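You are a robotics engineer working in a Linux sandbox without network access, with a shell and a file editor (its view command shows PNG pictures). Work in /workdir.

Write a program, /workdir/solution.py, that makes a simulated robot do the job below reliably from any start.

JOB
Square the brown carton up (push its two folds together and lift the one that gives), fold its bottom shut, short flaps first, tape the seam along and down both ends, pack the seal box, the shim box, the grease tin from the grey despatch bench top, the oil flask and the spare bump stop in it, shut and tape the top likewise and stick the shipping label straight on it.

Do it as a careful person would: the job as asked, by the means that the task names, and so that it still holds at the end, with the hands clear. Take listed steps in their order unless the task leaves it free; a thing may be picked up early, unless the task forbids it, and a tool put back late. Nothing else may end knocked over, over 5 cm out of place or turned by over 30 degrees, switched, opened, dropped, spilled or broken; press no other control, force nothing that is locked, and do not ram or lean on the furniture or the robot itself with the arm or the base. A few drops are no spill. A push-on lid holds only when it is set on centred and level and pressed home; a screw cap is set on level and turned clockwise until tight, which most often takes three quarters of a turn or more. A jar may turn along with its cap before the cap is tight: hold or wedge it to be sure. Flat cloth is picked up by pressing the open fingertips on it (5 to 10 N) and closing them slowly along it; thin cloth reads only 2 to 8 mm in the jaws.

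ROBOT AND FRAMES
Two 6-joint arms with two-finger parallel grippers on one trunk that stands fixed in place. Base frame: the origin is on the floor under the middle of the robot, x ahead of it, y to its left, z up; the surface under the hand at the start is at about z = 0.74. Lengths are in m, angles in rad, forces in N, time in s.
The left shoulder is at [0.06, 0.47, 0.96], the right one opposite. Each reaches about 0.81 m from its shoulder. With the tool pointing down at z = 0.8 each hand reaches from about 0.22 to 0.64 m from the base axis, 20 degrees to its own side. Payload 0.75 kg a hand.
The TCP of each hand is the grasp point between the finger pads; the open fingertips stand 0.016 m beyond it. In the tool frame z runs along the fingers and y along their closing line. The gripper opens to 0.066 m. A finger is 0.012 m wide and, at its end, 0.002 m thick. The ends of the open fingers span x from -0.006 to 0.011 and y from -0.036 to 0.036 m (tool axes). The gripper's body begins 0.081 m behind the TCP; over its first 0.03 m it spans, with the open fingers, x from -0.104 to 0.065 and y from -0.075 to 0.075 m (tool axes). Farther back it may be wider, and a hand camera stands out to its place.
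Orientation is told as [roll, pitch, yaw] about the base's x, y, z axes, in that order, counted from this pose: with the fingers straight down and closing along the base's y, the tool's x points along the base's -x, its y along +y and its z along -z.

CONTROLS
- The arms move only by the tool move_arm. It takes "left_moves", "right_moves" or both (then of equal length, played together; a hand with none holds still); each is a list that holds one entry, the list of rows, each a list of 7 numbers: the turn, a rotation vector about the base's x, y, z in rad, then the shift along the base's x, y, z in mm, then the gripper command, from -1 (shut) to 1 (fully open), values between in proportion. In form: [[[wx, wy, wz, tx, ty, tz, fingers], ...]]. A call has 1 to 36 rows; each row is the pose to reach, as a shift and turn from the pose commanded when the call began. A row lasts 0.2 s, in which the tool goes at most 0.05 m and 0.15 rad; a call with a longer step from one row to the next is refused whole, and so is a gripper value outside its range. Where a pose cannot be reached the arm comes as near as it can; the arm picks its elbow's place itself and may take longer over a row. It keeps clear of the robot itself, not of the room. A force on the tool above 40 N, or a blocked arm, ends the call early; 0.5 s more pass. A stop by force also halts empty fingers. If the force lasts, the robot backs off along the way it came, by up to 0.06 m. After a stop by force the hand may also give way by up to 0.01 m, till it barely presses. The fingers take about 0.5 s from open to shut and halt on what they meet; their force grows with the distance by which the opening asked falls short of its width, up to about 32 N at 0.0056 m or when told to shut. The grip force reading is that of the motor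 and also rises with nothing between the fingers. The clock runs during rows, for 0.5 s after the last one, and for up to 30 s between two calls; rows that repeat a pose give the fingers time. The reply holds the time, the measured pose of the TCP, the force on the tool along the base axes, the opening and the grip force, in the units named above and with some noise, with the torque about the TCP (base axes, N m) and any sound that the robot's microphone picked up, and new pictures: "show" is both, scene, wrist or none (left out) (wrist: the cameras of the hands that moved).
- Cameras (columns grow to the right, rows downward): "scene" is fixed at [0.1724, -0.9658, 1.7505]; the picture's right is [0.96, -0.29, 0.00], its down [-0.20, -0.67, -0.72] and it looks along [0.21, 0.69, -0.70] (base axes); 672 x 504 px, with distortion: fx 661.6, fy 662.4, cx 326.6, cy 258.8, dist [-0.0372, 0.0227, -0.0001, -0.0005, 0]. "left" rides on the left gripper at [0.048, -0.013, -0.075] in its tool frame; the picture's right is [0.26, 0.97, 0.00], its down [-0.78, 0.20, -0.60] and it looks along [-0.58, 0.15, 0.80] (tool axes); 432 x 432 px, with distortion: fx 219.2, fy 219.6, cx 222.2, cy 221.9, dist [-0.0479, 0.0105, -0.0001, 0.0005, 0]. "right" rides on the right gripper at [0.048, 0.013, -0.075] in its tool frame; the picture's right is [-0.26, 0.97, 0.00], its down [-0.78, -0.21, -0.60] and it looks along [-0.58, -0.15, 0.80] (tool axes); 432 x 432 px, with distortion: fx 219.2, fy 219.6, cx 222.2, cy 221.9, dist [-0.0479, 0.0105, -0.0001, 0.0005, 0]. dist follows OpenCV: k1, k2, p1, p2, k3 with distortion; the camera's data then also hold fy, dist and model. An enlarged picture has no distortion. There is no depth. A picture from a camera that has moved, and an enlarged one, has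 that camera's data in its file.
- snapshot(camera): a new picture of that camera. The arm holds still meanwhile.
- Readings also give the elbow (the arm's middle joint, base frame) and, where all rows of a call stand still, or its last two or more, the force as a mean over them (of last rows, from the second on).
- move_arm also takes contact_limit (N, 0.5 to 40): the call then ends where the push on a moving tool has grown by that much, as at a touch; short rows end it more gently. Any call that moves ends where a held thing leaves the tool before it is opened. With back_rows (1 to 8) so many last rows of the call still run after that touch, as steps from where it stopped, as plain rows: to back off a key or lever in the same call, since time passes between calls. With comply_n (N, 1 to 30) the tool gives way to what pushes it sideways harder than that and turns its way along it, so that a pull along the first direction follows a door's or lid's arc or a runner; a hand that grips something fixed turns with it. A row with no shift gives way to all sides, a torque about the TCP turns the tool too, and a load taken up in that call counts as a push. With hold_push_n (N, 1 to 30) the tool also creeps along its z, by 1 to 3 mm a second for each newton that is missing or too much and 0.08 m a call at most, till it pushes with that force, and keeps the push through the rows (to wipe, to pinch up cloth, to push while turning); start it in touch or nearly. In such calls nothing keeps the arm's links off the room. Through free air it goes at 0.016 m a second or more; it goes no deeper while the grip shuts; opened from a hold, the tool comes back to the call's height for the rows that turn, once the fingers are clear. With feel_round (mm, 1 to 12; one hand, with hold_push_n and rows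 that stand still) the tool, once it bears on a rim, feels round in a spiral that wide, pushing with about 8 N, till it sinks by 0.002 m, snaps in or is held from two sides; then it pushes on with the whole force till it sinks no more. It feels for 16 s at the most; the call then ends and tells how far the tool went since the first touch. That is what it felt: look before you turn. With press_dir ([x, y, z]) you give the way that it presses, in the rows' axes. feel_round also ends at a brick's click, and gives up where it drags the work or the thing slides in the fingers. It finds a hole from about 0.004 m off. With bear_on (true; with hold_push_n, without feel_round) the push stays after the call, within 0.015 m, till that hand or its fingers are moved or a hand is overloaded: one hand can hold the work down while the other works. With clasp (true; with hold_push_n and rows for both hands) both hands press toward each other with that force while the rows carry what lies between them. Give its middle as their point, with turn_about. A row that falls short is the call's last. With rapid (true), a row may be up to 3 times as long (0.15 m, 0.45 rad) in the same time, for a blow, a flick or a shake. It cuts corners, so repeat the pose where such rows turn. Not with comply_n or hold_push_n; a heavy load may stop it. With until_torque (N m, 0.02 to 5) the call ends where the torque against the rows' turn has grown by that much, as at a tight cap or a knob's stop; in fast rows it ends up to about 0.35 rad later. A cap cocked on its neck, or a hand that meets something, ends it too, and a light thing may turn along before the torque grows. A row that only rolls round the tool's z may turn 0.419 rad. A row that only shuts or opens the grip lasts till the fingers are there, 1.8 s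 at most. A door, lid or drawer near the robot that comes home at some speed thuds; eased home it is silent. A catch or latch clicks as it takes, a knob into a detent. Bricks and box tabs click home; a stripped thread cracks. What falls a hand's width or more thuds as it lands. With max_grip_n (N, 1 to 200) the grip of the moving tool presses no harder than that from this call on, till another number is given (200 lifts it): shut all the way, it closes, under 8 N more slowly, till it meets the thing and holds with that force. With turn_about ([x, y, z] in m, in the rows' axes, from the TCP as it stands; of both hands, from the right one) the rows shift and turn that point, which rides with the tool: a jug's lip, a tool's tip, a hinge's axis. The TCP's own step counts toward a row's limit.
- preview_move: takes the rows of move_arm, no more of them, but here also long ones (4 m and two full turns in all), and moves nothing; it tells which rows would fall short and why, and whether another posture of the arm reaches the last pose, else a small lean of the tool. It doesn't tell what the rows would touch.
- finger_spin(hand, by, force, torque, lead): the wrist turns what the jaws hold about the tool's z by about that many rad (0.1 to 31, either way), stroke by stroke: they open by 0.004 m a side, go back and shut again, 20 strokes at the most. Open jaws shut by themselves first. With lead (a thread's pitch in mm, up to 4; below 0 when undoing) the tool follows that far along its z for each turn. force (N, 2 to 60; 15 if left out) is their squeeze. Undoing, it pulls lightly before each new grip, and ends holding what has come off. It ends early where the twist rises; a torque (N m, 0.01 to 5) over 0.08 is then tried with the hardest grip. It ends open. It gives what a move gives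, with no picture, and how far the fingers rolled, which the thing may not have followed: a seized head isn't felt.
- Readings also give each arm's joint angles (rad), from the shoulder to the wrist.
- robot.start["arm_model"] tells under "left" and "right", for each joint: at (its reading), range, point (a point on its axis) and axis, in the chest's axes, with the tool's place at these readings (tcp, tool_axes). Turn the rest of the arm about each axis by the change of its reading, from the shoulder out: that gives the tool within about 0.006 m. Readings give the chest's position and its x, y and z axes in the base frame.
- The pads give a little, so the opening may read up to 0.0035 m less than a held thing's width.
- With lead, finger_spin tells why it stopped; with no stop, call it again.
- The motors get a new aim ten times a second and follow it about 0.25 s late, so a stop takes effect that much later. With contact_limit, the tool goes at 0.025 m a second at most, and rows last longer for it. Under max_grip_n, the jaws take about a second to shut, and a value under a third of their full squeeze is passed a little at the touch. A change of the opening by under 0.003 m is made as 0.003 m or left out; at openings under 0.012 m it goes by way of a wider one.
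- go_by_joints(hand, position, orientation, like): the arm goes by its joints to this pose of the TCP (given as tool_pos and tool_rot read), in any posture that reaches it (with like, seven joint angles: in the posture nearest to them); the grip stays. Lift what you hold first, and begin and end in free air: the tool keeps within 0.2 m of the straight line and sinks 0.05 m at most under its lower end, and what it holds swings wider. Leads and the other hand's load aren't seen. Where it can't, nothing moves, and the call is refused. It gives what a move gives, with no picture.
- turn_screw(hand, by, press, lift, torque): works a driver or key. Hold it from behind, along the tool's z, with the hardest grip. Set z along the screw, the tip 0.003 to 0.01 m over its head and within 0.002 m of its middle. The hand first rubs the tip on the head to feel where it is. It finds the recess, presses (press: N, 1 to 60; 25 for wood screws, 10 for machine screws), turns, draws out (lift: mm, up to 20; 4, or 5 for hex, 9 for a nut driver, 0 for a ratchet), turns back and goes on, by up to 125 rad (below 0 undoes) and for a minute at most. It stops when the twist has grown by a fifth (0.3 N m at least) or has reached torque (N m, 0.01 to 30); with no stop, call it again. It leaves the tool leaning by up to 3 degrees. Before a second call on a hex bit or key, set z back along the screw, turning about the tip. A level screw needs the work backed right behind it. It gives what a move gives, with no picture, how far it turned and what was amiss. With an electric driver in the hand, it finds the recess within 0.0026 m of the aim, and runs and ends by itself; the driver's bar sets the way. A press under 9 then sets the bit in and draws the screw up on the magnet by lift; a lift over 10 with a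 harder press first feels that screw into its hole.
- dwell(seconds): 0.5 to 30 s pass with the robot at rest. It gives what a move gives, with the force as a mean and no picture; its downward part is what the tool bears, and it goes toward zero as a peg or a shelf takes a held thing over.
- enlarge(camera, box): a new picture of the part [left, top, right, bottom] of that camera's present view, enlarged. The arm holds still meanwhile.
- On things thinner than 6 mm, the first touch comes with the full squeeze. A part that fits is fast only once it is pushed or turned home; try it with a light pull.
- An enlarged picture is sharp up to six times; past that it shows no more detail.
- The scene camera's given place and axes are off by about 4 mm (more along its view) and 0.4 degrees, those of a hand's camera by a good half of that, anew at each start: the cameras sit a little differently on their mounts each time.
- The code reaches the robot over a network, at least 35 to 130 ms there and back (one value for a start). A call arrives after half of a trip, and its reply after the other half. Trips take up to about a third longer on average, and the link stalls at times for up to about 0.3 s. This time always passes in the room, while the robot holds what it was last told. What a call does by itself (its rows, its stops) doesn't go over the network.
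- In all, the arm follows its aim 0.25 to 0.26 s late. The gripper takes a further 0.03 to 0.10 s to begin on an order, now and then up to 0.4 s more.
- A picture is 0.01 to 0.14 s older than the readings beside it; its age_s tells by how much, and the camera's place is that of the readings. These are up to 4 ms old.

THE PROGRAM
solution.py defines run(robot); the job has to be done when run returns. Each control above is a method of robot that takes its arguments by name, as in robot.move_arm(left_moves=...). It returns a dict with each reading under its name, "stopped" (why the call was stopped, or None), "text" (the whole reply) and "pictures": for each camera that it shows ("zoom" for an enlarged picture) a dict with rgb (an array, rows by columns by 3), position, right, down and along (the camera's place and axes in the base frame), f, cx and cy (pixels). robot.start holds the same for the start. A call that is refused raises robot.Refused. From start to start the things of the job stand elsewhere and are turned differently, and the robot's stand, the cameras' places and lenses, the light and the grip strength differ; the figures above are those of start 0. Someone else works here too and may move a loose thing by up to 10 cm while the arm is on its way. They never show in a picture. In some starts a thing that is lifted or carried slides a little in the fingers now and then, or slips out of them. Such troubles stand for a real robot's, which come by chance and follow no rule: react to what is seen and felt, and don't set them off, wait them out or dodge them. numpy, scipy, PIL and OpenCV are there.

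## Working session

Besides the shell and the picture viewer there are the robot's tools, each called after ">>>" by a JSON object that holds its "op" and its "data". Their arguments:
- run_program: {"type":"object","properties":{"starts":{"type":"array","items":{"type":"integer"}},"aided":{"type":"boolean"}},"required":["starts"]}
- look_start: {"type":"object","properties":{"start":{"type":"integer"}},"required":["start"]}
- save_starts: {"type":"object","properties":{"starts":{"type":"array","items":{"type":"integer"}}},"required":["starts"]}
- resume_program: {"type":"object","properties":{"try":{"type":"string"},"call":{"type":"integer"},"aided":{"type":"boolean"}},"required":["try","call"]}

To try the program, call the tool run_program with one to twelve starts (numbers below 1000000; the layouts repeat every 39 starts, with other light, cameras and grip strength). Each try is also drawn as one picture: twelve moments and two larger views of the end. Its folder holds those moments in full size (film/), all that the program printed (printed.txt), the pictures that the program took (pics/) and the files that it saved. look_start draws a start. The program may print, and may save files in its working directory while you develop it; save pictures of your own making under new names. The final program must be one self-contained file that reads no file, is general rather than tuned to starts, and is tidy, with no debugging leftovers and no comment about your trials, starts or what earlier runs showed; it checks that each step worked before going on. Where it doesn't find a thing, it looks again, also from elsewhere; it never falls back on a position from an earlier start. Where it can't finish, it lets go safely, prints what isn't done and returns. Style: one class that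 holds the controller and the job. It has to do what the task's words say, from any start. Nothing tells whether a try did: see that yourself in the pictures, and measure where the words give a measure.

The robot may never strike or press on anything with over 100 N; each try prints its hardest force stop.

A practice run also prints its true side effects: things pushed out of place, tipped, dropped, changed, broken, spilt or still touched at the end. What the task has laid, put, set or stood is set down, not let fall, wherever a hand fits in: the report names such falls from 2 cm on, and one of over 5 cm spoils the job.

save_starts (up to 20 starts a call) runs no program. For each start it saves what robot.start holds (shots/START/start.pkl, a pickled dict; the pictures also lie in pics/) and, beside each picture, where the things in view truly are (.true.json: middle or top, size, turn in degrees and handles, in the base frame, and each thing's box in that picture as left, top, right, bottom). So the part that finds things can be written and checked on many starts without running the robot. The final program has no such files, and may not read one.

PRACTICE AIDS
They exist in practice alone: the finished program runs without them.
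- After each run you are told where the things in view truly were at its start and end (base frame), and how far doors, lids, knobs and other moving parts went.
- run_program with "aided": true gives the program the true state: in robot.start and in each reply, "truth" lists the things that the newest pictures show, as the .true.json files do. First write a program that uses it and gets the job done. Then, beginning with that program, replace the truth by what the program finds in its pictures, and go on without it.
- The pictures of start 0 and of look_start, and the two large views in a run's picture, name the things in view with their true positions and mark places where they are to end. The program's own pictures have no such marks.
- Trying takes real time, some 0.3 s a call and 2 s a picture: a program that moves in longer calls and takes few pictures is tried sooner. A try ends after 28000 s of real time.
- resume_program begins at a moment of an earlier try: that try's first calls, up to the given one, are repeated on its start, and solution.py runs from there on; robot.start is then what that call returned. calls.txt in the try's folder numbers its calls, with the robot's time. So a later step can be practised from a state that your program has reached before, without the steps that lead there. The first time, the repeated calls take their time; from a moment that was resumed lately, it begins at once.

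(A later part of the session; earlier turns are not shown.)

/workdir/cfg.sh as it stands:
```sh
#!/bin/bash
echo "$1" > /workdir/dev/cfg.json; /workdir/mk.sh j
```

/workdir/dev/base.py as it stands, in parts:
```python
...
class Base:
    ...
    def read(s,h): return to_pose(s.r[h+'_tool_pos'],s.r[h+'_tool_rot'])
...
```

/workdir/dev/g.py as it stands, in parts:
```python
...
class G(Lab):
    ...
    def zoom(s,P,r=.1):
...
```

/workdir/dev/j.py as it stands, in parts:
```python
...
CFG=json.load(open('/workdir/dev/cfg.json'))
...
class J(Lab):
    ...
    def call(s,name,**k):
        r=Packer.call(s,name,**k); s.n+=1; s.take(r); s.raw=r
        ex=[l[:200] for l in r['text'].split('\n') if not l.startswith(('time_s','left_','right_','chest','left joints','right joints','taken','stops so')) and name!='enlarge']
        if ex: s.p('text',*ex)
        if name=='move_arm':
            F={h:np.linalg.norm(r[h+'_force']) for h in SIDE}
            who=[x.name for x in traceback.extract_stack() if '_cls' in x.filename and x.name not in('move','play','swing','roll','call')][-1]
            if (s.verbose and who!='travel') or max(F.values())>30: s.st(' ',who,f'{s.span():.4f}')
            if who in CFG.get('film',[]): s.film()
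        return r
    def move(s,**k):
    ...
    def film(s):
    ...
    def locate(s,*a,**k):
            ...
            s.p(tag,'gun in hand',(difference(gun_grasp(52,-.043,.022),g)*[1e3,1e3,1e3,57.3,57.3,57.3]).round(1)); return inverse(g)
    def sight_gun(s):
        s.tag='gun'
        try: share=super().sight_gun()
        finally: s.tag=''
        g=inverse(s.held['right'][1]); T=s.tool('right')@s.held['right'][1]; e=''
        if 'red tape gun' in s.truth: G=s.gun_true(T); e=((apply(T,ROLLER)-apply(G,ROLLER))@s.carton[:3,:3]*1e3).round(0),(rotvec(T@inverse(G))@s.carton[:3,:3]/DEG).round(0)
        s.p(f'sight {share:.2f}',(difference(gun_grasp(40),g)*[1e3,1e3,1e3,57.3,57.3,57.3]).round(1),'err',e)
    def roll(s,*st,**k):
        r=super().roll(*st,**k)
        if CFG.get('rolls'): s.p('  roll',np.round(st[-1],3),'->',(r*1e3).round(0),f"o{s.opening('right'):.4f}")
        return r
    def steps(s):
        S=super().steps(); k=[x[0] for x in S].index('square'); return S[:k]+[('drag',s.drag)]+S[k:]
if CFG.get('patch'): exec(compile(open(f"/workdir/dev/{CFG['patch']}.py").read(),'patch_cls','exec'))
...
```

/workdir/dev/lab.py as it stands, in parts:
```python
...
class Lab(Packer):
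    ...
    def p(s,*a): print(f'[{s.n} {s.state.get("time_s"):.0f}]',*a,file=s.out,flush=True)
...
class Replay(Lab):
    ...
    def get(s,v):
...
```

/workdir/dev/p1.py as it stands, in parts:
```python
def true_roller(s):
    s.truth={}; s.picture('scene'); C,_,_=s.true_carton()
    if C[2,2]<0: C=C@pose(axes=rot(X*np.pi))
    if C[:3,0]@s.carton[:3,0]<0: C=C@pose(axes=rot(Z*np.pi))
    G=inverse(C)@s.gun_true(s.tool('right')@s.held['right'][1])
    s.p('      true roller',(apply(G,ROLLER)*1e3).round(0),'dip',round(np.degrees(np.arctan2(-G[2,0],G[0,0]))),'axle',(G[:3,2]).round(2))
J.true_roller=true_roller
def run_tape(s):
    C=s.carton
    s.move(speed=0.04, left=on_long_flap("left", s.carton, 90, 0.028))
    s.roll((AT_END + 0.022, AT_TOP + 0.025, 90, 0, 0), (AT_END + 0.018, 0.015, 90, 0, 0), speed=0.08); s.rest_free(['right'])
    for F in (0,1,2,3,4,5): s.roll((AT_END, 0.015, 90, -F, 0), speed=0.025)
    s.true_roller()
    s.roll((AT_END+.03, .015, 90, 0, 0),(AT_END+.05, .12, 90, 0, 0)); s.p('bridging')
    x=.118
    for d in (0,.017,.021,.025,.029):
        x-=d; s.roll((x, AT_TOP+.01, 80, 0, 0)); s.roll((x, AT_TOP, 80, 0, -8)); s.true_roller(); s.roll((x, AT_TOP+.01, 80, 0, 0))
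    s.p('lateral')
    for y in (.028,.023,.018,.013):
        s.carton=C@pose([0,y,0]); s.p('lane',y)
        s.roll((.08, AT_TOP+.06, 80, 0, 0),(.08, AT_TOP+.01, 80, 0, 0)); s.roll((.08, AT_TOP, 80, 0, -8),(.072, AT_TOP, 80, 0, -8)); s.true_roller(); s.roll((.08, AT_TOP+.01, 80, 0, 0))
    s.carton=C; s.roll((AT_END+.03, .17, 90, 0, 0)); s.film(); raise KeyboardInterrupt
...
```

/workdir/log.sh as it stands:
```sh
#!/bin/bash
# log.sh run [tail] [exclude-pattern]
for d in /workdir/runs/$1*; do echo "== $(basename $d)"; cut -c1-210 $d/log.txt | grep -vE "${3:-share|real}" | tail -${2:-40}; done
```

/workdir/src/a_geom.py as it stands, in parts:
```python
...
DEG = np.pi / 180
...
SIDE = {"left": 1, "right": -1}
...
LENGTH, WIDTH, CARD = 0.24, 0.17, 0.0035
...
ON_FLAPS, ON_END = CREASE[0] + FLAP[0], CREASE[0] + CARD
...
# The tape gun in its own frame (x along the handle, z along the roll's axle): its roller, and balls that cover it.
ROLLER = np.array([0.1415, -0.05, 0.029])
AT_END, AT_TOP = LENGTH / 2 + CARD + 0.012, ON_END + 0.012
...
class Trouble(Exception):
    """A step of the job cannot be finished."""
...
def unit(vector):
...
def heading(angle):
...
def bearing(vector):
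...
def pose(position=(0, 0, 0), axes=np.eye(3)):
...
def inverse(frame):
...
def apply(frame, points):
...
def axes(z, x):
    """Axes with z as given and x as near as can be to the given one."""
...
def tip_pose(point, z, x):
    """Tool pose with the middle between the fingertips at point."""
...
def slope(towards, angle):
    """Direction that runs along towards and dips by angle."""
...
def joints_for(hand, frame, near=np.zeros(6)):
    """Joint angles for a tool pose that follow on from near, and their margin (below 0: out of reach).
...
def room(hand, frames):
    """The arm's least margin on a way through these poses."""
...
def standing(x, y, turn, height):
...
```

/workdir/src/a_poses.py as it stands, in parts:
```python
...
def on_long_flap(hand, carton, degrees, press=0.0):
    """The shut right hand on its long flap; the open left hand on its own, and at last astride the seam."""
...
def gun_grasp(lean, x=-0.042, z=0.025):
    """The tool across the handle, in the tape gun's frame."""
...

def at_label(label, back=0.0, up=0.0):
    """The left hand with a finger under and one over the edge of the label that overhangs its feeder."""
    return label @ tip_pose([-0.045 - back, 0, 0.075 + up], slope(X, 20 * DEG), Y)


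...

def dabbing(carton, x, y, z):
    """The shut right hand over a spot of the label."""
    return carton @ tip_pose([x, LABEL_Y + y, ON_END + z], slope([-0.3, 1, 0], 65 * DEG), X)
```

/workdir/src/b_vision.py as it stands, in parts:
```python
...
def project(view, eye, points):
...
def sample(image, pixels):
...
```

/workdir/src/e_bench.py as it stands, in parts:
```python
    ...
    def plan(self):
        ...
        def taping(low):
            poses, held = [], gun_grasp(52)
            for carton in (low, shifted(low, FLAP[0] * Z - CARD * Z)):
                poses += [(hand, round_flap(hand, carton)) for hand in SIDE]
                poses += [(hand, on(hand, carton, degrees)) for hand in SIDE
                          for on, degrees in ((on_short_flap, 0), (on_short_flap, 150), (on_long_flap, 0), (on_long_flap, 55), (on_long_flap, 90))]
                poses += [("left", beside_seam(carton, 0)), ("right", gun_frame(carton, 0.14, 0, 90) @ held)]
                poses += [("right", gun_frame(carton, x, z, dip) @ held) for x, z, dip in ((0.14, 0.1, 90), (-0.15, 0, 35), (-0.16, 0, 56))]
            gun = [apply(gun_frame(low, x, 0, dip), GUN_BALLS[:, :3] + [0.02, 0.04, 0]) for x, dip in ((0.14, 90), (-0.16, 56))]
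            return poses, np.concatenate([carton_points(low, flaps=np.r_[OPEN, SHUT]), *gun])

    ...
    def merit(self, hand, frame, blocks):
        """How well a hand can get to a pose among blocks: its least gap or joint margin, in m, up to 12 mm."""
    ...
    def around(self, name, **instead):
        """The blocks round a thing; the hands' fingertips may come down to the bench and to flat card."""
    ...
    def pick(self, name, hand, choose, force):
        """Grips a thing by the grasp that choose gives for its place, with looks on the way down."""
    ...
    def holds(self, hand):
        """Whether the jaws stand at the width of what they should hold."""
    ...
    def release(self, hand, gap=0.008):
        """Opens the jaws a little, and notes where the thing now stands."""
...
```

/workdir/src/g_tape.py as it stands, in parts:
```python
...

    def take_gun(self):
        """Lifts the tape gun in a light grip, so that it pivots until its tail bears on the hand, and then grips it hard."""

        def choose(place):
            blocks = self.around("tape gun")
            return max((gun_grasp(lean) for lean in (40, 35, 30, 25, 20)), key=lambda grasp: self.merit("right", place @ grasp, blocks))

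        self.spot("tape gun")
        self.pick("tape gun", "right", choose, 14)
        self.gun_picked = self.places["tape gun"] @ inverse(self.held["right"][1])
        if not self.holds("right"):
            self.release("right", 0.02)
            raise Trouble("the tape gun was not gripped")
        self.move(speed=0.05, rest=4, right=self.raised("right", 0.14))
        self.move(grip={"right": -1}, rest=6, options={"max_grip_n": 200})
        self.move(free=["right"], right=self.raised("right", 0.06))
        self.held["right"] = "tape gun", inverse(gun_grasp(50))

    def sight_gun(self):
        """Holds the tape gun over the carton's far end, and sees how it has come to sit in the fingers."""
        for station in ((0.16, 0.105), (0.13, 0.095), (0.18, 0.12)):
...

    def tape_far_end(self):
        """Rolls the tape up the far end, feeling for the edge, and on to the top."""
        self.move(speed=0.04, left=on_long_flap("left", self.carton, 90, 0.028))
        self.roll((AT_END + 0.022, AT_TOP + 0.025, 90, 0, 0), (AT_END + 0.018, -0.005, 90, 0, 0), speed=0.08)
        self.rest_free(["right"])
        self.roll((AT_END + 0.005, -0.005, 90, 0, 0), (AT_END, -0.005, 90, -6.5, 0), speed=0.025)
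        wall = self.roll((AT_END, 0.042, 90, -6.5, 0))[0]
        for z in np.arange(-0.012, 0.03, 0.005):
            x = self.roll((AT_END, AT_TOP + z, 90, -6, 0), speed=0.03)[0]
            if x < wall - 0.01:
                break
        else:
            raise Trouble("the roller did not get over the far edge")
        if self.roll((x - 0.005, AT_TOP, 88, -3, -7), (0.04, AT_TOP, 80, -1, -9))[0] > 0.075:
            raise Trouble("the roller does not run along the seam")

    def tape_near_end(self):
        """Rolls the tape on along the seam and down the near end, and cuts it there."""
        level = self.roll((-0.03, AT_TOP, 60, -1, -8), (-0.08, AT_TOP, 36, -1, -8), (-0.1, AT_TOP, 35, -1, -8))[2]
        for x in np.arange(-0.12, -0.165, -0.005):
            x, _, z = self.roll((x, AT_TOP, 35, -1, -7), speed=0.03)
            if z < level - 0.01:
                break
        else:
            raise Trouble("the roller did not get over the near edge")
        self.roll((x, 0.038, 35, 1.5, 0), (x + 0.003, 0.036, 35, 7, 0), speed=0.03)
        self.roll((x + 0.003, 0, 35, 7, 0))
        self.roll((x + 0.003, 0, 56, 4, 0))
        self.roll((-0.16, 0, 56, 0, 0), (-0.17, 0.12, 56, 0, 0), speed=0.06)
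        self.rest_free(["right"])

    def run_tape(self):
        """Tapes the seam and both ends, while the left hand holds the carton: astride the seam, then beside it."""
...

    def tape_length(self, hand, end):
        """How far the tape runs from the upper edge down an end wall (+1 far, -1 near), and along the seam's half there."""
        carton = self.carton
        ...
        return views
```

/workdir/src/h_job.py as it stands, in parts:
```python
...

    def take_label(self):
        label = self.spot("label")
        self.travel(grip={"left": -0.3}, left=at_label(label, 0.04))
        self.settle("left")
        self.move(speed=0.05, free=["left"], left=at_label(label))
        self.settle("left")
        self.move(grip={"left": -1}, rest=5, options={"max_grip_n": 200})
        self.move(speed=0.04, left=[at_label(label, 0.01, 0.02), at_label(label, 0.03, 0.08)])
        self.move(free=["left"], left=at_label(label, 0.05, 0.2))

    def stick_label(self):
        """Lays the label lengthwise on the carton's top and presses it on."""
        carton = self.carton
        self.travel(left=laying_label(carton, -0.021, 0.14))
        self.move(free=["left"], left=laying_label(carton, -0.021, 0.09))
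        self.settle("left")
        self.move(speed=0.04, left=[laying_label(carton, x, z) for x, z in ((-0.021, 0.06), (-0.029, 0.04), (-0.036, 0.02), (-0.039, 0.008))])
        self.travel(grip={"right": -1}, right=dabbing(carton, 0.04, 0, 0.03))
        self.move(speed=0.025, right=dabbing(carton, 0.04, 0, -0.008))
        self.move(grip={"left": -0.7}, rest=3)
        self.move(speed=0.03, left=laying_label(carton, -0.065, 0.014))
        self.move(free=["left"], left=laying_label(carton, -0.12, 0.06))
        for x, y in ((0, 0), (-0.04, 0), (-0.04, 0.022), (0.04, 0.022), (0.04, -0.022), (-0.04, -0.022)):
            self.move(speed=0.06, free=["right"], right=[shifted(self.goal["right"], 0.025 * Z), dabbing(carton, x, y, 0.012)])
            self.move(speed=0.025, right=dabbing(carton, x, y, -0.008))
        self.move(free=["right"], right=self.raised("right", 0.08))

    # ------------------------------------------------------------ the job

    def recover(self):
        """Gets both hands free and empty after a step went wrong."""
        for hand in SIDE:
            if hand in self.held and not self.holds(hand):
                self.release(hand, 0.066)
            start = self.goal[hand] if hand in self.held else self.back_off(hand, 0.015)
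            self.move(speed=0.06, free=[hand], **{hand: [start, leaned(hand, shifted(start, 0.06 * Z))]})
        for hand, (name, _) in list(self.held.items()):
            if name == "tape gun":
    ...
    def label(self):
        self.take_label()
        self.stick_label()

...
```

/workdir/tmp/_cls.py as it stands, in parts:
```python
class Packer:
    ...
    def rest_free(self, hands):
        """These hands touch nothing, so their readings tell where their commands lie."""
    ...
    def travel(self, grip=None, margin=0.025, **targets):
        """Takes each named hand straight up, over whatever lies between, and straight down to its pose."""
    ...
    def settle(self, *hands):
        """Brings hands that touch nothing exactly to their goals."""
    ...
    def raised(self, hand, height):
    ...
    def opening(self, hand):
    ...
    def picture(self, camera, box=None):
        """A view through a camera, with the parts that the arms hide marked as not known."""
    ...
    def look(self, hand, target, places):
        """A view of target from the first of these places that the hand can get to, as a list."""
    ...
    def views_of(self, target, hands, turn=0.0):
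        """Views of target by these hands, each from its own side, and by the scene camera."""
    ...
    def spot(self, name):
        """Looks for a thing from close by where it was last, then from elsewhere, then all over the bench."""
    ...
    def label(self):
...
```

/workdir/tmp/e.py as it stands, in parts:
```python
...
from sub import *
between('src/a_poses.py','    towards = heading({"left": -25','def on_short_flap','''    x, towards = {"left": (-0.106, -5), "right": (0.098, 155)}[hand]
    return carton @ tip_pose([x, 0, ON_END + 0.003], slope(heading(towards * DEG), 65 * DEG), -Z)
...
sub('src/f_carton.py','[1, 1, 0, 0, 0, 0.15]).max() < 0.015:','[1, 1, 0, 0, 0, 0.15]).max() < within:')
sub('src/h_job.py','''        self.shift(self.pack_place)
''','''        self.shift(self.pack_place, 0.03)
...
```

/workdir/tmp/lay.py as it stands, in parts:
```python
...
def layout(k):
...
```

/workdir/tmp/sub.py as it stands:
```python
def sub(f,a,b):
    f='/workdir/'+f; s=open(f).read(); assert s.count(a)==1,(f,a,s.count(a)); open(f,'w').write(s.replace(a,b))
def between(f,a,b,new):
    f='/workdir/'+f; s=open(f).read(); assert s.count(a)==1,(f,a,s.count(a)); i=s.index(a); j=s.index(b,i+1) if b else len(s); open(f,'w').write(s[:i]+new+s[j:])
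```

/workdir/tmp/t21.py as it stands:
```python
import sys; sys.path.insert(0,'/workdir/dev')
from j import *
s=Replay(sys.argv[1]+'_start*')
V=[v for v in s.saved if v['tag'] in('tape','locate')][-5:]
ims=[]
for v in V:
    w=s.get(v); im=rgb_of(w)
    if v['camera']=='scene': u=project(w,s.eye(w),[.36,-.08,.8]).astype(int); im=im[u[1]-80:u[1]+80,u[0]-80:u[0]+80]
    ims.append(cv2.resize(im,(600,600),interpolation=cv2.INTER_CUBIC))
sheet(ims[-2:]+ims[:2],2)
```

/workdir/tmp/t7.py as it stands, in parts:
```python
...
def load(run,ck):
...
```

```bash
cd /workdir; ./log.sh 082 90 "tips|film|run_tape" | cut -c1-100
```

```text
== 082_start0
[593 961]   roll [ 0.154  0.015 90.     0.     0.   ] -> [153.  -4.   4.] o0.0218
[594 963]   roll [ 0.136  0.015 90.     0.     0.   ] -> [140.  -0.  13.] o0.0218
[595 964]   roll [ 0.136  0.015 90.    -1.     0.   ] -> [139.   1.  13.] o0.0218
[596 965]   roll [ 0.136  0.015 90.    -2.     0.   ] -> [138.   1.  13.] o0.0218
[597 967] text heard: rip
[597 967]   roll [ 0.136  0.015 90.    -3.     0.   ] -> [136.   1.  13.] o0.0218
[598 968]   roll [ 0.136  0.015 90.    -4.     0.   ] -> [132.   2.  13.] o0.0218
[599 969]   roll [ 0.136  0.015 90.    -5.     0.   ] -> [127.   3.  13.] o0.0222
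[600 969]       true roller [137.  -2.  15.] dip 86 axle [-0.04 -1.    0.  ]
[601 974] text heard: snap
[601 974]   roll [ 0.186  0.12  90.     0.     0.   ] -> [186.   2. 119.] o0.0218
[601 974] bridging
[602 978]   roll [ 0.118  0.076 80.     0.     0.   ] -> [117.   2.  75.] o0.0218
[603 979] text heard: rip
[603 979]   roll [ 0.118  0.066 80.     0.    -8.   ] -> [119.  -1.  60.] o0.0218
[604 979]       true roller [119.  -6.  63.] dip 80 axle [-0.05 -1.    0.02]
[605 981]   roll [ 0.118  0.076 80.     0.     0.   ] -> [117.   0.  75.] o0.0218
[606 982]   roll [ 0.101  0.076 80.     0.     0.   ] -> [102.   0.  75.] o0.0218
[607 984] text heard: rip
[607 984]   roll [ 0.101  0.066 80.     0.    -8.   ] -> [100.   2.  60.] o0.0218
[608 984]       true roller [98. -8. 65.] dip 81 axle [-0.04 -1.    0.03]
[609 986]   roll [ 0.101  0.076 80.     0.     0.   ] -> [100.   1.  75.] o0.0218
[610 987]   roll [ 0.08   0.076 80.     0.     0.   ] -> [80.  0. 75.] o0.0218
[611 989] text heard: rip
[611 989]   roll [ 0.08   0.066 80.     0.    -8.   ] -> [80.  1. 60.] o0.0218
[612 989]       true roller [ 76. -11.  65.] dip 81 axle [ 0.01 -1.    0.05]
[613 990]   roll [ 0.08   0.076 80.     0.     0.   ] -> [79.  0. 75.] o0.0218
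[614 992]   roll [ 0.055  0.076 80.     0.     0.   ] -> [55. -0. 75.] o0.0218
[615 994] text heard: rip
[615 994]   roll [ 0.055  0.066 80.     0.    -8.   ] -> [54.  1. 60.] o0.0218
[616 994]       true roller [ 51. -10.  65.] dip 81 axle [-0.04 -1.    0.05]
[617 995]   roll [ 0.055  0.076 80.     0.     0.   ] -> [55.  0. 75.] o0.0218
[618 997]   roll [ 0.026  0.076 80.     0.     0.   ] -> [26.  2. 78.] o0.0218
[619 998] text heard: rip
[619 998]   roll [ 0.026  0.066 80.     0.    -8.   ] -> [25.  1. 60.] o0.0218
[620 998]       true roller [ 21. -13.  66.] dip 81 axle [-0.03 -1.    0.07]
[621 1000]   roll [ 0.026  0.076 80.     0.     0.   ] -> [24.  0. 76.] o0.0218
[621 1000] lateral
[621 1000] lane 0.028
[622 1004]   roll [ 0.08   0.076 80.     0.     0.   ] -> [81. -1. 76.] o0.0218
[623 1006] text heard: snap, rip
[623 1006]   roll [ 0.072  0.066 80.     0.    -8.   ] -> [80.  2. 60.] o0.0218
[624 1006]       true roller [75. 11. 65.] dip 81 axle [-0.05 -0.99  0.09]
[625 1008]   roll [ 0.08   0.076 80.     0.     0.   ] -> [82.  0. 75.] o0.0218
[625 1008] lane 0.023
[626 1011]   roll [ 0.08   0.076 80.     0.     0.   ] -> [81.  1. 75.] o0.0218
[627 1013]   roll [ 0.072  0.066 80.     0.    -8.   ] -> [78.  1. 60.] o0.0218
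[628 1013]       true roller [74.  3. 66.] dip 81 axle [-0.04 -0.99  0.11]
[629 1015]   roll [ 0.08   0.076 80.     0.     0.   ] -> [80. -0. 75.] o0.0218
[629 1015] lane 0.018
[630 1018]   roll [ 0.08   0.076 80.     0.     0.   ] -> [81.  0. 75.] o0.0218
[631 1020]   roll [ 0.072  0.066 80.     0.    -8.   ] -> [79. -1. 59.] o0.0218
[632 1020]       true roller [74. -6. 66.] dip 81 axle [-0.04 -0.99  0.12]
[633 1022]   roll [ 0.08   0.076 80.     0.     0.   ] -> [80. -0. 75.] o0.0218
[633 1022] lane 0.013
[634 1025]   roll [ 0.08   0.076 80.     0.     0.   ] -> [80.  1. 76.] o0.0218
[635 1027]   roll [ 0.072  0.066 80.     0.    -8.   ] -> [79. -1. 59.] o0.0218
[636 1027]       true roller [ 75. -14.  66.] dip 80 axle [-0.01 -0.99  0.14]
[637 1028]   roll [ 0.08   0.076 80.     0.     0.   ] -> [79.  0. 75.] o0.0218
[638 1033] text heard: snap
[638 1033]   roll [ 0.166  0.17  90.     0.     0.   ] -> [167.   1. 170.] o0.0218
```

```bash
cd /workdir; python3 - <<'EOF'
import cv2,glob
f=[sorted(glob.glob(f'runs/{r}_start0/pics/*zoom.png'))[-1] for r in('081','082')]
cv2.imwrite('tmp/m1.png',cv2.hconcat([cv2.resize(cv2.imread(x),(600,600)) for x in f]))
EOF
```

```text
(no output)
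```

View /workdir/tmp/m1.png

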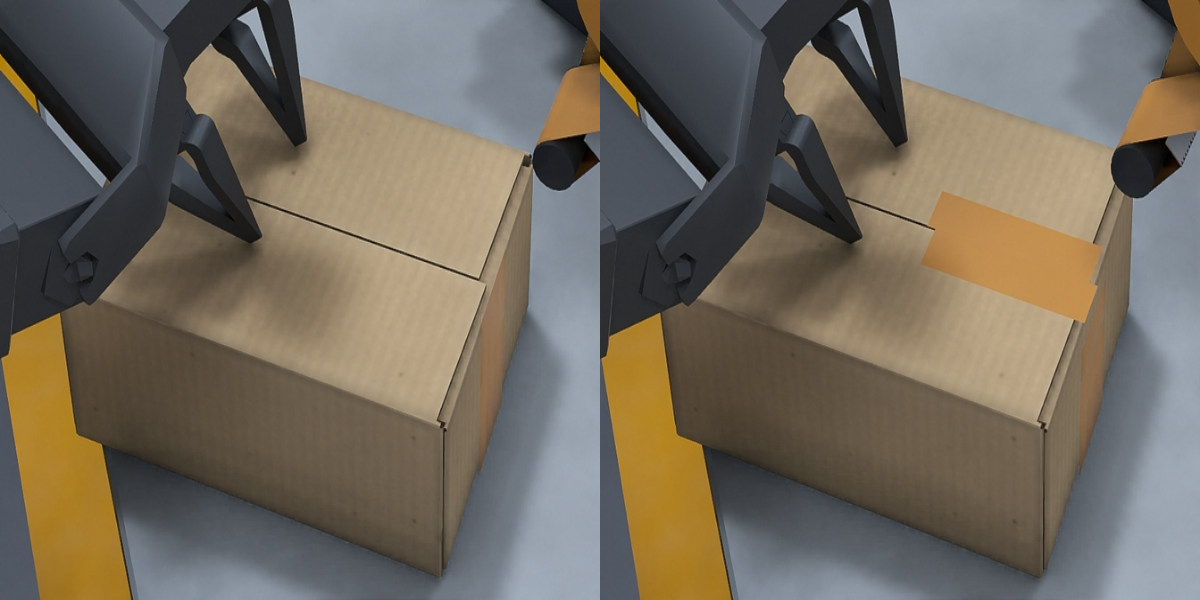

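```bash
cd /workdir
cat > tmp/e1.py <<'EOF'
import sys; sys.path.insert(0,'tmp')
from sub import *
between('src/g_tape.py','    def take_gun(self):','    def sight_gun','''    def take_gun(self):
        """Raises the tape gun's handle in a light grip, so that it pivots to a steep lean in the fingers, then grips it hard."""

        def choose(place):
            blocks = self.around("tape gun")
            return max((gun_grasp(lean) for lean in (40, 35, 30, 25, 20)), key=lambda grasp: self.merit("right", place @ grasp, blocks))

        self.spot("tape gun")
        self.pick("tape gun", "right", choose, 12)
        self.gun_picked = self.places["tape gun"] @ inverse(self.held["right"][1])
        if not self.holds("right"):
            self.release("right", 0.02)
            raise Trouble("the tape gun was not gripped")
        pivot = GUN_LEAN * DEG - np.arccos(-self.gun_picked[2, 2])
        self.move(speed=0.05, rest=3, right=self.raised("right", 0.19 * np.sin(pivot)))
        self.move(grip={"right": -1}, rest=6, options={"max_grip_n": 200})
        self.move(speed=0.08, free=["right"], right=self.raised("right", 0.12))
        self.held["right"] = "tape gun", inverse(gun_grasp(GUN_LEAN))

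''')
sub('src/a_geom.py','ROLLER = np.array([0.1415, -0.05, 0.029])','ROLLER, GUN_LEAN = np.array([0.1415, -0.05, 0.029]), 55')
sub('src/e_bench.py','gun_grasp(52)','gun_grasp(GUN_LEAN)')
between('src/g_tape.py','    def tape_far_end(self):','    def run_tape','''    def tape_far_end(self):
        """Rolls the tape up the far end, feeling for the wall and its edge, and on to the top."""
        self.move(speed=0.04, left=on_long_flap("left", self.carton, 90, 0.028))
        self.roll((AT_END + 0.022, AT_TOP + 0.025, 90, 0, 0), (AT_END + 0.018, 0.016, 90, 0, 0), speed=0.08)
        self.rest_free(["right"])
        wall = self.roll((AT_END + 0.005, 0.009, 90, 0, 0), (AT_END, 0.009, 90, -2.5, 0), speed=0.025)[0]
        self.roll((wall, 0.009, 90, -4.5, 0), (wall, 0.045, 90, -4.5, 0), speed=0.03)
        for z in np.arange(-0.012, 0.03, 0.005):
            if self.roll((wall, AT_TOP + z, 90, -3.5, 0), speed=0.03)[0] < wall - 0.018:
                break
        else:
            raise Trouble("the roller did not get over the far edge")
        self.roll((wall - 0.027, AT_TOP, 88, 0, -7), speed=0.025)
        if self.roll((0.04, AT_TOP, 80, -1, -8))[0] > 0.075:
            raise Trouble("the roller does not run along the seam")

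    def tape_near_end(self):
        """Rolls the tape on along the seam and down the near end, and cuts it there."""
        level = self.roll((-0.03, AT_TOP, 60, -1, -7), (-0.08, AT_TOP, 36, -1, -6.5), (-0.1, AT_TOP, 35, -1, -6.5))[2]
        for x in np.arange(-0.115, -0.165, -0.005):
            x, _, z = self.roll((x, AT_TOP, 35, -1, -6), speed=0.03)
            if z < level - 0.01:
                break
        else:
            raise Trouble("the roller did not get over the near edge")
        wall = self.roll((x, 0.044, 35, 1, 0), (x + 0.003, 0.044, 35, 3, 0), speed=0.03)[0]
        self.roll((wall, 0.044, 35, 5, 0), (wall, 0.013, 35, 5, 0), speed=0.03)
        self.roll((wall, 0.011, 56, 3.5, 0))
        self.roll((-0.16, 0.011, 56, 0, 0), (-0.17, 0.12, 56, 0, 0), speed=0.06)
        self.rest_free(["right"])

''')
between('src/g_tape.py','    def tape_length',None,'''    def tape_shares(self):
        """How much of the far end's upper part, of the seam and of the near end's upper part is seen to be taped."""
        carton, views = self.carton, []
        for hand, end in (("right", 1), ("left", -1)):
            target = apply(carton, [end * (LENGTH / 2 - 0.01), 0, ON_END - 0.01])
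            places = [target + carton[:3, :3] @ [end * out, SIDE[hand] * aside, up]
                      for out, aside, up in ((0.17, 0.04, 0.17), (0.15, 0.1, 0.17), (0.12, 0.16, 0.17), (0.09, 0.16, 0.22))]
            views += self.look(hand, target, places)
        views.append(self.picture("scene"))
        down = np.linspace([LENGTH / 2 + CARD, 0, ON_END - 0.012], [LENGTH / 2 + CARD, 0, ON_END - 0.036], 6)
        seam = np.linspace([-0.106, 0, ON_END], [0.106, 0, ON_END], 40)
        shares = []
        for line, normal in ((down, X), (seam, Z), (down * [-1, 1, 1], -X)):
            points = apply(carton, line[:, None] + np.array([-0.006, 0.006, -0.06, -0.05, 0.05, 0.06])[:, None] * Y)
            taped = np.zeros((len(line), 2), bool)
            for view in views:
                eye = self.eye(view)
                if unit(eye[:3, 3] - points[0, 0]) @ carton[:3, :3] @ normal > 0.15:
                    saturation = sample(view["saturation"], project(view, eye, points))
                    taped |= saturation[:, :2] > max(0.45, np.median(saturation[:, 2:]) + 0.1)
            shares.append(taped.all(axis=1).mean())
        return np.array(shares)
''')
EOF
python3 tmp/e1.py; python3 - <<'EOF'
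s=open('/workdir/dev/p1.py').read()
t=s[:s.index('J.true_roller')].replace('def true_roller','    def true_roller').split('\n')
t='\n'.join([t[0]]+['    '+l for l in t[1:] if l])+'\n'
j=open('/workdir/dev/j.py').read()
j=j.replace('''o{s.opening('right'):.4f}")
        return r
''','''o{s.opening('right'):.4f}")
        if CFG.get('rolls',0)>1: s.true_roller()
        return r
'''+t+'''    def tape_shares(s):
        s.tag='tape'; r=super().tape_shares(); s.tag=''; s.p('tape',r); return r
''')
open('/workdir/dev/j.py','w').write(j)
open('/workdir/dev/p1.py','w').write('''def inspect(s):
    s.locate(corner=0.02,flaps=0.01); s.tape_shares()
J.inspect=inspect
_st=J.steps
def steps(s):
    S=_st(s); k=[x[0] for x in S].index('return2'); return S[:k+1]+[('inspect',s.inspect)]+S[k+1:]
J.steps=steps
''')
EOF
./cfg.sh '{"resume":["078_start0","long2"],"stop":"inspect","fatal":true,"rolls":2,"patch":"p1"}'
```

```text
(no output)
```

>>> {"op": "resume_program", "data": {"try": "078_start0", "call": 571, "aided": true}}

```text
start 0: the program ran to its end; ended at 1054 s after 83 calls; force stops 0; side effects: none; picture: runs/083_start0/film.png
truly, at the start (base frame, m): brown carton middle [0.384, -0.157, 0.742], turned -57.0 degrees; seal box middle [0.587, 0.26, 0.756], turned -176.0 degrees; brown carton inside top [0.346, -0.181, 0.828], turned -57.0 degrees; shim box middle [0.296, 0.164, 0.751], turned -44.0 degrees; grease tin middle [0.374, 0.075, 0.753], turned -70.0 degrees; oil flask middle [0.383, 0.272, 0.755], turned -150.0 degrees; spare bump stop middle [0.506, 0.104, 0.76], turned -136.0 degrees; shipping label middle [0.638, 0.106, 0.815], turned -61.0 degrees; brown carton left wall middle [0.365, -0.128, 0.749], turned to 2.0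 degrees (shut 90.0, open 0.0); brown carton left bottom flap middle [0.289, -0.176, 0.749], turned to 0.0 degrees (shut 90.0, open 0.0); brown carton front bottom flap middle [0.305, -0.208, 0.742], turned to 0.0 degrees (shut 90.0, open 0.0); brown carton left top flap middle [0.44, -0.079, 0.749], turned to 0.0 degrees (shut 90.0, open 0.0); brown carton front top flap middle [0.463, -0.107, 0.742], turned to 0.0 degrees (shut 90.0, open 0.0); brown carton back wall middle [0.475, -0.3, 0.752], turned to 178.0 degrees (shut 90.0, open 0.0); brown carton back bottom flap middle [0.396, -0.351, 0.752], turned to 0.0 degrees (shut 90.0, open 0.0); brown carton back top flap middle [0.554, -0.25, 0.752], turned to 0.0 degrees (shut 90.0, open 0.0)
truly, at the end (base frame, m): brown carton middle [0.414, -0.006, 0.792], turned -37.0 degrees; shipping label middle [0.638, 0.106, 0.815], turned -61.0 degrees; brown carton left top flap middle [0.301, -0.028, 0.839], turned to 90.0 degrees (shut 90.0, open 0.0); brown carton left wall middle [0.266, -0.003, 0.792], turned to 88.1 degrees (shut 90.0, open 0.0); brown carton front top flap middle [0.388, -0.04, 0.843], turned to 90.3 degrees (shut 90.0, open 0.0); brown carton back wall middle [0.313, -0.147, 0.792], turned to 91.9 degrees (shut 90.0, open 0.0); brown carton back top flap middle [0.339, -0.113, 0.843], turned to 90.2 degrees (shut 90.0, open 0.0); red tape gun middle [0.559, -0.535, 0.769], turned 7.0 degrees; brown carton right top flap middle [0.425, -0.125, 0.839], turned to 90.0 degrees (shut 90.0, open 0.0)
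truly, parts that move: brown carton left wall turns from 90 (shut) to 0 (open) degrees: 2 at the start, 2 to 88.1 on the way, 88.1 at the end; brown carton left bottom flap turns from 90 (shut) to 0 (open) degrees: 0 at the start, 0 to 89.8 on the way, 89.8 at the end; brown carton front bottom flap turns from 90 (shut) to 0 (open) degrees: 0 at the start, 0 to 90 on the way, 90 at the end; brown carton left top flap turns from 90 (shut) to 0 (open) degrees: 0 at the start, 0 to 90 on the way, 90 at the end; brown carton front top flap turns from 90 (shut) to 0 (open) degrees: 0 at the start, 0 to 90.3 on the way, 90.3 at the end; brown carton back wall turns from 90 (shut) to 0 (open) degrees: 178 at the start, 91.9 to 178 on the way, 91.9 at the end; brown carton back bottom flap turns from 90 (shut) to 0 (open) degrees: 0 at the start, 0 to 0 on the way, 0 at the end; brown carton back top flap turns from 90 (shut) to 0 (open) degrees: 0 at the start, 0 to 90.3 on the way, 90.2 at the end
```

```bash
cd /workdir; ./log.sh 083 90 "tips|film|run_tape|real" | cut -c1-110; python3 tmp/t21.py 083
```

```text
== 083_start0
[574 924] find tape gun [ 0.558 -0.538] 8 err [ 3. -4.] 0 
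[577 931] find tape gun [ 0.558 -0.54 ] 8 err [ 3. -6.] 0 
[580 934] find tape gun [ 0.559 -0.54 ] 8 err [ 4. -6.] 0 
[586 950] CK gun2 586
[590 958] sight 0.71 [ -1.1   0.6   3.    0.  -13.5  -0.6] err (array([ 7., -0., -1.]), array([ 0., -0., -2.])
[591 959] CK sight2 591
[593 962]   roll [ 0.154  0.016 90.     0.     0.   ] -> [156.  -1.  17.] o0.0218
[594 962]       true roller [153.  -8.  20.] dip 91 axle [-0.04 -1.   -0.  ]
[595 965]   roll [ 0.136  0.009 90.    -2.5    0.   ] -> [137.   1.   7.] o0.0218
[596 965]       true roller [137.  -5.   9.] dip 89 axle [-0.03 -1.   -0.  ]
[597 968] text heard: rip, rip
[597 968]   roll [ 0.137  0.045 90.    -4.5    0.   ] -> [130.   1.  42.] o0.0218
[598 968]       true roller [137.  -4.  43.] dip 87 axle [-0.03 -1.   -0.  ]
[599 969]   roll [ 0.137  0.055 90.    -3.5    0.   ] -> [124.   3.  56.] o0.0218
[600 969]       true roller [133.  -4.  57.] dip 88 axle [ 0. -1. -0.]
[601 970]   roll [ 0.137  0.06  90.    -3.5    0.   ] -> [118.   5.  62.] o0.0218
[602 970]       true roller [119.   2.  64.] dip 91 axle [-0.09 -1.   -0.  ]
[603 972] text heard: rip
[603 972]   roll [ 0.11   0.066 88.     0.    -7.   ] -> [109.   1.  61.] o0.0218
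[604 972]       true roller [108.  -4.  63.] dip 88 axle [-0.03 -1.   -0.  ]
[605 975] text heard: rip, rip
[605 975]   roll [ 0.04   0.066 80.    -1.    -8.   ] -> [35. -0. 61.] o0.0218
[606 975]       true roller [33. -5. 65.] dip 81 axle [-0.03 -1.   -0.  ]
[610 991] text heard: rip, rip, rip, rip, rip
[611 992]   roll [-0.1    0.066 35.    -1.    -6.5  ] -> [-105.   -2.   59.] o0.0218
[612 992]       true roller [-103.   -6.   67.] dip 35 axle [-0.03 -1.   -0.01]
[613 993]   roll [-0.115  0.066 35.    -1.    -6.   ] -> [-121.   -0.   58.] o0.0218
[614 993]       true roller [-119.   -3.   67.] dip 35 axle [-0.04 -1.   -0.02]
[615 994]   roll [-0.12   0.066 35.    -1.    -6.   ] -> [-135.   -5.   47.] o0.0218
[616 994]       true roller [-136.   -8.   52.] dip 38 axle [-0.05 -1.   -0.02]
[617 996]   roll [-0.132  0.044 35.     3.     0.   ] -> [-129.    1.   40.] o0.0218
[618 996]       true roller [-135.   -1.   41.] dip 38 axle [-0.   -1.    0.01]
[619 999] text heard: rip, rip
[619 999]   roll [-0.129  0.013 35.     5.     0.   ] -> [-121.    2.   10.] o0.0222
[620 999]       true roller [-135.    1.    3.] dip 40 axle [-0.   -1.    0.02]
[621 1001] text heard: snap, rip, snap
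[621 1001]   roll [-0.129  0.011 56.     3.5    0.   ] -> [-122.    1.    8.] o0.0226
[622 1001]       true roller [-142.    0.    5.] dip 62 axle [-0.01 -1.    0.01]
[623 1005]   roll [-0.17  0.12 56.    0.    0.  ] -> [-171.    1.  119.] o0.0222
[624 1005]       true roller [-188.    1.  116.] dip 61 axle [-0.01 -1.    0.  ]
[626 1009] CK top 626
[633 1028] CK return2 633
[645 1042] locate [ 0.366 -0.083] -37 err [ 3. -6.  3. -0.] moved [ 4. -2.  1.] th 92/92 [91 90 90 90] [90 90 
[645 1042]   share 0.60
[652 1050] tape [1. 1. 1.]
[653 1051] CK inspect 653
[654 1054] END
```

```bash
cd /workdir
cat > tmp/e1.py <<'EOF'
import sys; sys.path.insert(0,'tmp')
from sub import *
sub('src/a_geom.py','0.029]), 55','0.029]), 53')
sub('src/g_tape.py','pivot = GUN_LEAN * DEG -','pivot = (GUN_LEAN + 5) * DEG -')
sub('src/g_tape.py','(wall, 0.013, 35, 5, 0)','(wall, 0.016, 35, 5, 0)')
sub('src/g_tape.py','(wall, 0.011, 56, 3.5, 0)','(wall, 0.017, 56, 3.5, 0)')
sub('src/g_tape.py','(-0.16, 0.011, 56, 0, 0)','(-0.16, 0.017, 56, 0, 0)')
EOF
python3 tmp/e1.py; cat tmp/lay.py | head -30; python3 - <<'EOF'
import pickle
P=pickle.load(open('/workdir/tmp/plans.pkl','rb')); print(type(P), len(P)); k=list(P)[0] if isinstance(P,dict) else 0; print(type(P[k]), list(P[k]) if isinstance(P[k],dict) else len(P[k]))
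EOF
```

```text
import sys; sys.path.insert(0,'/workdir/dev')
from cart import *
def layout(k):
    T={}
    for c in('scene','left','right'):
        d=json.load(open(f'/workdir/shots/{k}/pics/000_{c}.true.json'))
        for t in d['things']+d.get('others',[]): T[t['name']]=t
    return T
if __name__=='__main__':
    d=json.load(open('/workdir/shots/3/pics/000_scene.true.json')); print(d.keys(), [t['name'] for k in d if isinstance(d[k],list) for t in d[k] if isinstance(t,dict)])
    import collections; print(collections.Counter(n for k in range(39) for n in layout(k)))
<class 'dict'> 39
<class 'tuple'> 4
```

```bash
cd /workdir; cat > tmp/t22.py <<'EOF'
import sys; sys.path.insert(0,'/workdir/dev'); sys.path.insert(0,'/workdir/tmp')
from lay import layout
from lab import *
P=pickle.load(open('tmp/plans.pkl','rb')); print([type(x) for x in P[0]])
def at(label,back,up,yaw,roll,dip=20):
    return label@tip_pose([-0.045,0,0.075+up],slope(heading(yaw*DEG),dip*DEG),roll*heading(yaw*DEG+np.pi/2))@pose(-back*Z)
for k in range(39):
    T=layout(k); t=T.get('shipping label')
    if not t: print(k,'none'); continue
    L=standing(*t['centre'][:2],(t['yaw']+90)*DEG,0)
    if L[0,0]<0 : L=L@pose(axes=rot(Z*np.pi))
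    out=[]
    for roll in (1,-1):
        out.append(' '.join(f"{room('left',[at(L,.04,0,y,roll),at(L,0,0,y,roll),at(L,0.03,0.08,y,roll)]):5.2f}" for y in (0,-15,-30,-45)))
    print(k,L[:2,3],f'{bearing(L[:,0])/DEG:.0f}',' | '.join(out), joints_for('left',at(L,0,0,0,1))[0].round(1))
EOF
python3 tmp/t22.py
```

```text
[<class 'numpy.ndarray'>, <class 'numpy.ndarray'>, <class 'numpy.ndarray'>, <class 'dict'>]
0 [0.638 0.106] 29 -0.27  0.11  0.26  0.34 | -0.25  0.13  0.27  0.35 [ 0.9  1.5  0.2 -1.2  1.4  0.1]
1 [0.625 0.145] 0  0.39  0.40 -0.00  0.36 |  0.40  0.40 -0.02  0.36 [ 0.8  0.8  1.6 -2.   0.8  0.9]
2 [0.616 0.122] 4  0.33  0.42  0.27  0.17 |  0.34  0.42  0.25  0.19 [ 0.9  0.9  1.5 -1.8  0.9  0.8]
3 [0.671 0.111] -20  0.25  0.08  0.34  0.27 |  0.25  0.10  0.34  0.26 [ 0.6  0.9  1.5 -2.6  0.5  1.2]
4 [ 0.525 -0.005] 0  0.21  0.33  0.39  0.07 |  0.23  0.34  0.39  0.05 [ 1.1  1.   1.2 -1.5  1.   0.6]
5 [0.537 0.042] 9  0.22  0.34  0.43  0.29 |  0.23  0.35  0.43  0.27 [ 1.1  1.   1.2 -1.5  1.1  0.6]
6 [0.592 0.048] 21 -0.13  0.15  0.28  0.34 | -0.08  0.16  0.29  0.34 [ 1.   1.3  0.5 -1.3  1.3  0.2]
7 [0.516 0.103] -13  0.53  0.37 -0.03  0.50 |  0.53  0.35 -0.01  0.51 [ 1.   0.7  2.  -2.2  0.9  1.1]
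8 [0.591 0.041] -12  0.34  0.32 -0.05  0.34 |  0.35  0.32 -0.03  0.35 [ 0.9  0.9  1.5 -2.   0.7  0.8]
9 [0.514 0.166] -9  0.59  0.32  0.00  0.51 |  0.59  0.31  0.02  0.53 [ 0.9  0.6  2.1 -2.2  1.   1.2]
10 [0.474 0.017] 15  0.13  0.29  0.40  0.47 |  0.15  0.31  0.41  0.48 [ 1.2  1.1  1.  -1.3  1.3  0.5]
11 [0.51  0.211] 6  0.57  0.62  0.22  0.10 |  0.58  0.63  0.20  0.12 [ 1.   0.6  2.1 -1.9  1.   1.1]
12 [0.554 0.245] 18  0.50  0.57  0.46 -0.05 |  0.50  0.57  0.44 -0.07 [ 0.9  0.7  1.9 -1.7  1.1  1. ]
13 [0.525 0.125] 11  0.40  0.49  0.54  0.13 |  0.40  0.49  0.54  0.11 [ 1.1  0.8  1.6 -1.6  1.1  0.8]
14 [0.568 0.084] 0  0.36  0.44  0.30  0.10 |  0.37  0.45  0.28  0.12 [ 1.   0.9  1.5 -1.8  0.9  0.8]
15 [0.562 0.248] -12  0.36 -0.03  0.48  0.58 |  0.34 -0.01  0.50  0.57 [ 0.6  0.6  2.2 -2.7  0.9  1.4]
16 [0.556 0.074] 16  0.19  0.32  0.42  0.37 |  0.20  0.34  0.42  0.37 [ 1.1  1.   1.2 -1.4  1.2  0.5]
17 [0.538 0.075] 6  0.33  0.43  0.46  0.06 |  0.34  0.43  0.46  0.04 [ 1.1  0.9  1.5 -1.6  1.   0.7]
18 [0.525 0.095] 0  0.43  0.51  0.34  0.02 |  0.44  0.51  0.33  0.04 [ 1.   0.8  1.7 -1.8  1.   0.9]
19 [0.607 0.144] -10  0.47  0.20  0.20  0.47 |  0.47  0.18  0.21  0.47 [ 0.8  0.8  1.8 -2.3  0.8  1.1]
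20 [0.603 0.06 ] -9  0.34  0.34 -0.08  0.33 |  0.35  0.33 -0.08  0.34 [ 0.9  0.9  1.5 -2.   0.8  0.8]
21 [0.525 0.195] 0  0.57  0.53  0.03  0.30 |  0.58  0.51  0.01  0.32 [ 0.9  0.6  2.1 -2.1  1.   1.2]
22 [0.565 0.151] -16  0.50  0.01  0.34  0.52 |  0.50 -0.01  0.36  0.52 [ 0.8  0.7  2.  -2.5  0.8  1.3]
23 [0.626 0.085] 24 -0.13  0.15  0.28  0.32 | -0.08  0.16  0.29  0.32 [ 1.   1.3  0.5 -1.3  1.3  0.2]
24 [0.69  0.153] -2  0.30  0.25  0.07  0.34 |  0.31  0.25  0.09  0.34 [ 0.7  0.9  1.4 -2.   0.7  0.8]
25 [0.674 0.161] 11  0.24  0.34  0.27  0.12 |  0.25  0.35  0.26  0.14 [ 0.8  1.   1.3 -1.7  0.9  0.6]
26 [0.593 0.047] 6  0.18  0.31  0.35  0.02 |  0.20  0.32  0.35 -0.00 [ 1.   1.   1.1 -1.5  1.   0.5]
27 [0.568 0.152] 17  0.34  0.44  0.51  0.19 |  0.35  0.45  0.51  0.17 [ 1.   0.9  1.5 -1.5  1.1  0.7]
28 [0.575 0.145] 0  0.46  0.50  0.09  0.28 |  0.46  0.50  0.07  0.30 [ 0.9  0.8  1.8 -2.   0.9  1. ]
29 [0.525 0.095] 0  0.43  0.51  0.34  0.02 |  0.44  0.51  0.33  0.04 [ 1.   0.8  1.7 -1.8  1.   0.9]
30 [0.575 0.145] 0  0.46  0.50  0.09  0.28 |  0.46  0.50  0.07  0.30 [ 0.9  0.8  1.8 -2.   0.9  1. ]
31 [0.586 0.221] 3  0.52  0.46 -0.06  0.41 |  0.53  0.45 -0.08  0.42 [ 0.8  0.7  1.9 -2.1  0.9  1.1]
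32 [0.626 0.095] 4  0.26  0.36  0.28  0.12 |  0.28  0.37  0.28  0.14 [ 0.9  1.   1.3 -1.7  0.9  0.6]
33 [0.589 0.066] 8  0.22  0.33  0.39  0.06 |  0.23  0.34  0.38  0.04 [ 1.   1.   1.2 -1.5  1.   0.6]
34 [0.575 0.095] 0  0.37  0.45  0.25  0.15 |  0.38  0.46  0.24  0.17 [ 1.   0.8  1.6 -1.8  0.9  0.8]
35 [0.613 0.124] -12  0.44  0.18  0.24  0.44 |  0.45  0.16  0.26  0.44 [ 0.8  0.8  1.7 -2.3  0.7  1.1]
36 [0.575 0.195] 0  0.52  0.46 -0.07  0.42 |  0.53  0.44 -0.09  0.43 [ 0.8  0.7  1.9 -2.1  0.9  1.1]
37 [0.537 0.076] -17  0.49  0.26  0.11  0.50 |  0.50  0.24  0.13  0.50 [ 0.9  0.7  1.9 -2.3  0.8  1.1]
38 [0.622 0.087] 36 -0.45 -0.08  0.16  0.28 | -0.40 -0.04  0.18  0.29 [ 1.   1.5  0.2 -1.2  1.6  0.1]
```

```bash
cd /workdir; cat > tmp/e1.py <<'EOF'
import sys; sys.path.insert(0,'tmp')
from sub import *
between('src/a_poses.py','def at_label(','def dabbing','''def pinching(frame, point, dip, swing):
    """A hand with one finger under and one over a sheet that slopes by dip, swung aside in that plane (degrees)."""
    return frame @ pose(point, axes(slope(X, dip * DEG), Y) @ rot(Y * swing * DEG)) @ pose(-FINGERTIP)


def peeling(label, swing):
    """The left hand's way to the label's edge that overhangs the feeder, and up from there."""
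    return [pinching(label, [x, 0, z], 20, swing) for x, z in ((-0.085, 0.075), (-0.045, 0.075), (-0.055, 0.095), (-0.075, 0.155))]


def laying(carton, swing):
    """The left hand's way down to the carton with the drooping label, and away from it."""
    stations = (-0.029, 0.14), (-0.029, 0.09), (-0.029, 0.06), (-0.037, 0.04), (-0.044, 0.02), (-0.047, 0.008), (-0.073, 0.014), (-0.13, 0.06)
    return [pinching(carton, [x, LABEL_Y, ON_END + z], 25, swing) for x, z in stations]


''')
between('src/h_job.py','    def take_label(self):','    # ------------------------------------------------------------ the job','''    def take_label(self):
        """Peels the label off its feeder; gives the hand's swing, chosen so that the arm reaches both feeder and carton."""
        label = self.spot("label")
        swing = max(range(-40, 41, 5), key=lambda swing: min(room("left", peeling(label, swing)), room("left", laying(self.carton, swing)), 0.25)
                    - 0.002 * abs(swing))
        self.travel(grip={"left": -0.3}, left=peeling(label, swing)[0])
        self.settle("left")
        way = peeling(label, swing)
        self.move(speed=0.05, free=["left"], left=way[1])
        self.settle("left")
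        self.move(grip={"left": -1}, rest=5, options={"max_grip_n": 200})
        self.move(speed=0.04, left=way[2:])
        self.move(free=["left"], left=self.raised("left", 0.12))
        return swing

    def dab(self, x, y):
        """Presses the right fingertips on a spot of the label."""
        self.move(speed=0.06, free=["right"], right=[self.raised("right", 0.025), dabbing(self.carton, x, y, 0.012)])
        self.move(speed=0.025, right=dabbing(self.carton, x, y, -0.008))

    def stick_label(self, swing):
        """Lays the label lengthwise on the carton's top and presses it on."""
        way = laying(self.carton, swing)
        self.travel(left=way[0])
        self.move(free=["left"], left=way[1])
        self.settle("left")
        self.move(speed=0.04, left=way[2:6])
        self.travel(grip={"right": -1}, right=dabbing(self.carton, 0.04, 0, 0.03))
        self.dab(0.035, 0)
        self.move(grip={"left": -0.7}, rest=3)
        self.move(speed=0.03, left=way[6])
        self.move(free=["left"], left=way[7])
        for x, y in product((0.04, 0.012, -0.016, -0.044), (0, 0.024, -0.024)):
            self.dab(x, y)
        self.move(free=["right"], right=self.raised("right", 0.08))

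''')
sub('src/h_job.py','''        self.take_label()
        self.stick_label()''','''        self.stick_label(self.take_label())
        self.tag = "label"
        self.views_of(self.carton[:3, 3], SIDE)''')
sub('dev/j.py',"if who in CFG.get('film',[]): s.film()","if who in CFG.get('film',[]): s.film()\n            if who in CFG.get('wrist',[]): s.tag=who; s.picture('left'); s.tag=''")
EOF
python3 tmp/e1.py; ./cfg.sh '{"resume":["083_start0","inspect"],"fatal":true,"film":["stick_label","take_label"],"wrist":["take_label"],"r":0.3,"verbose":["label"],"patch":"p1"}'
```

```text
(no output)
```

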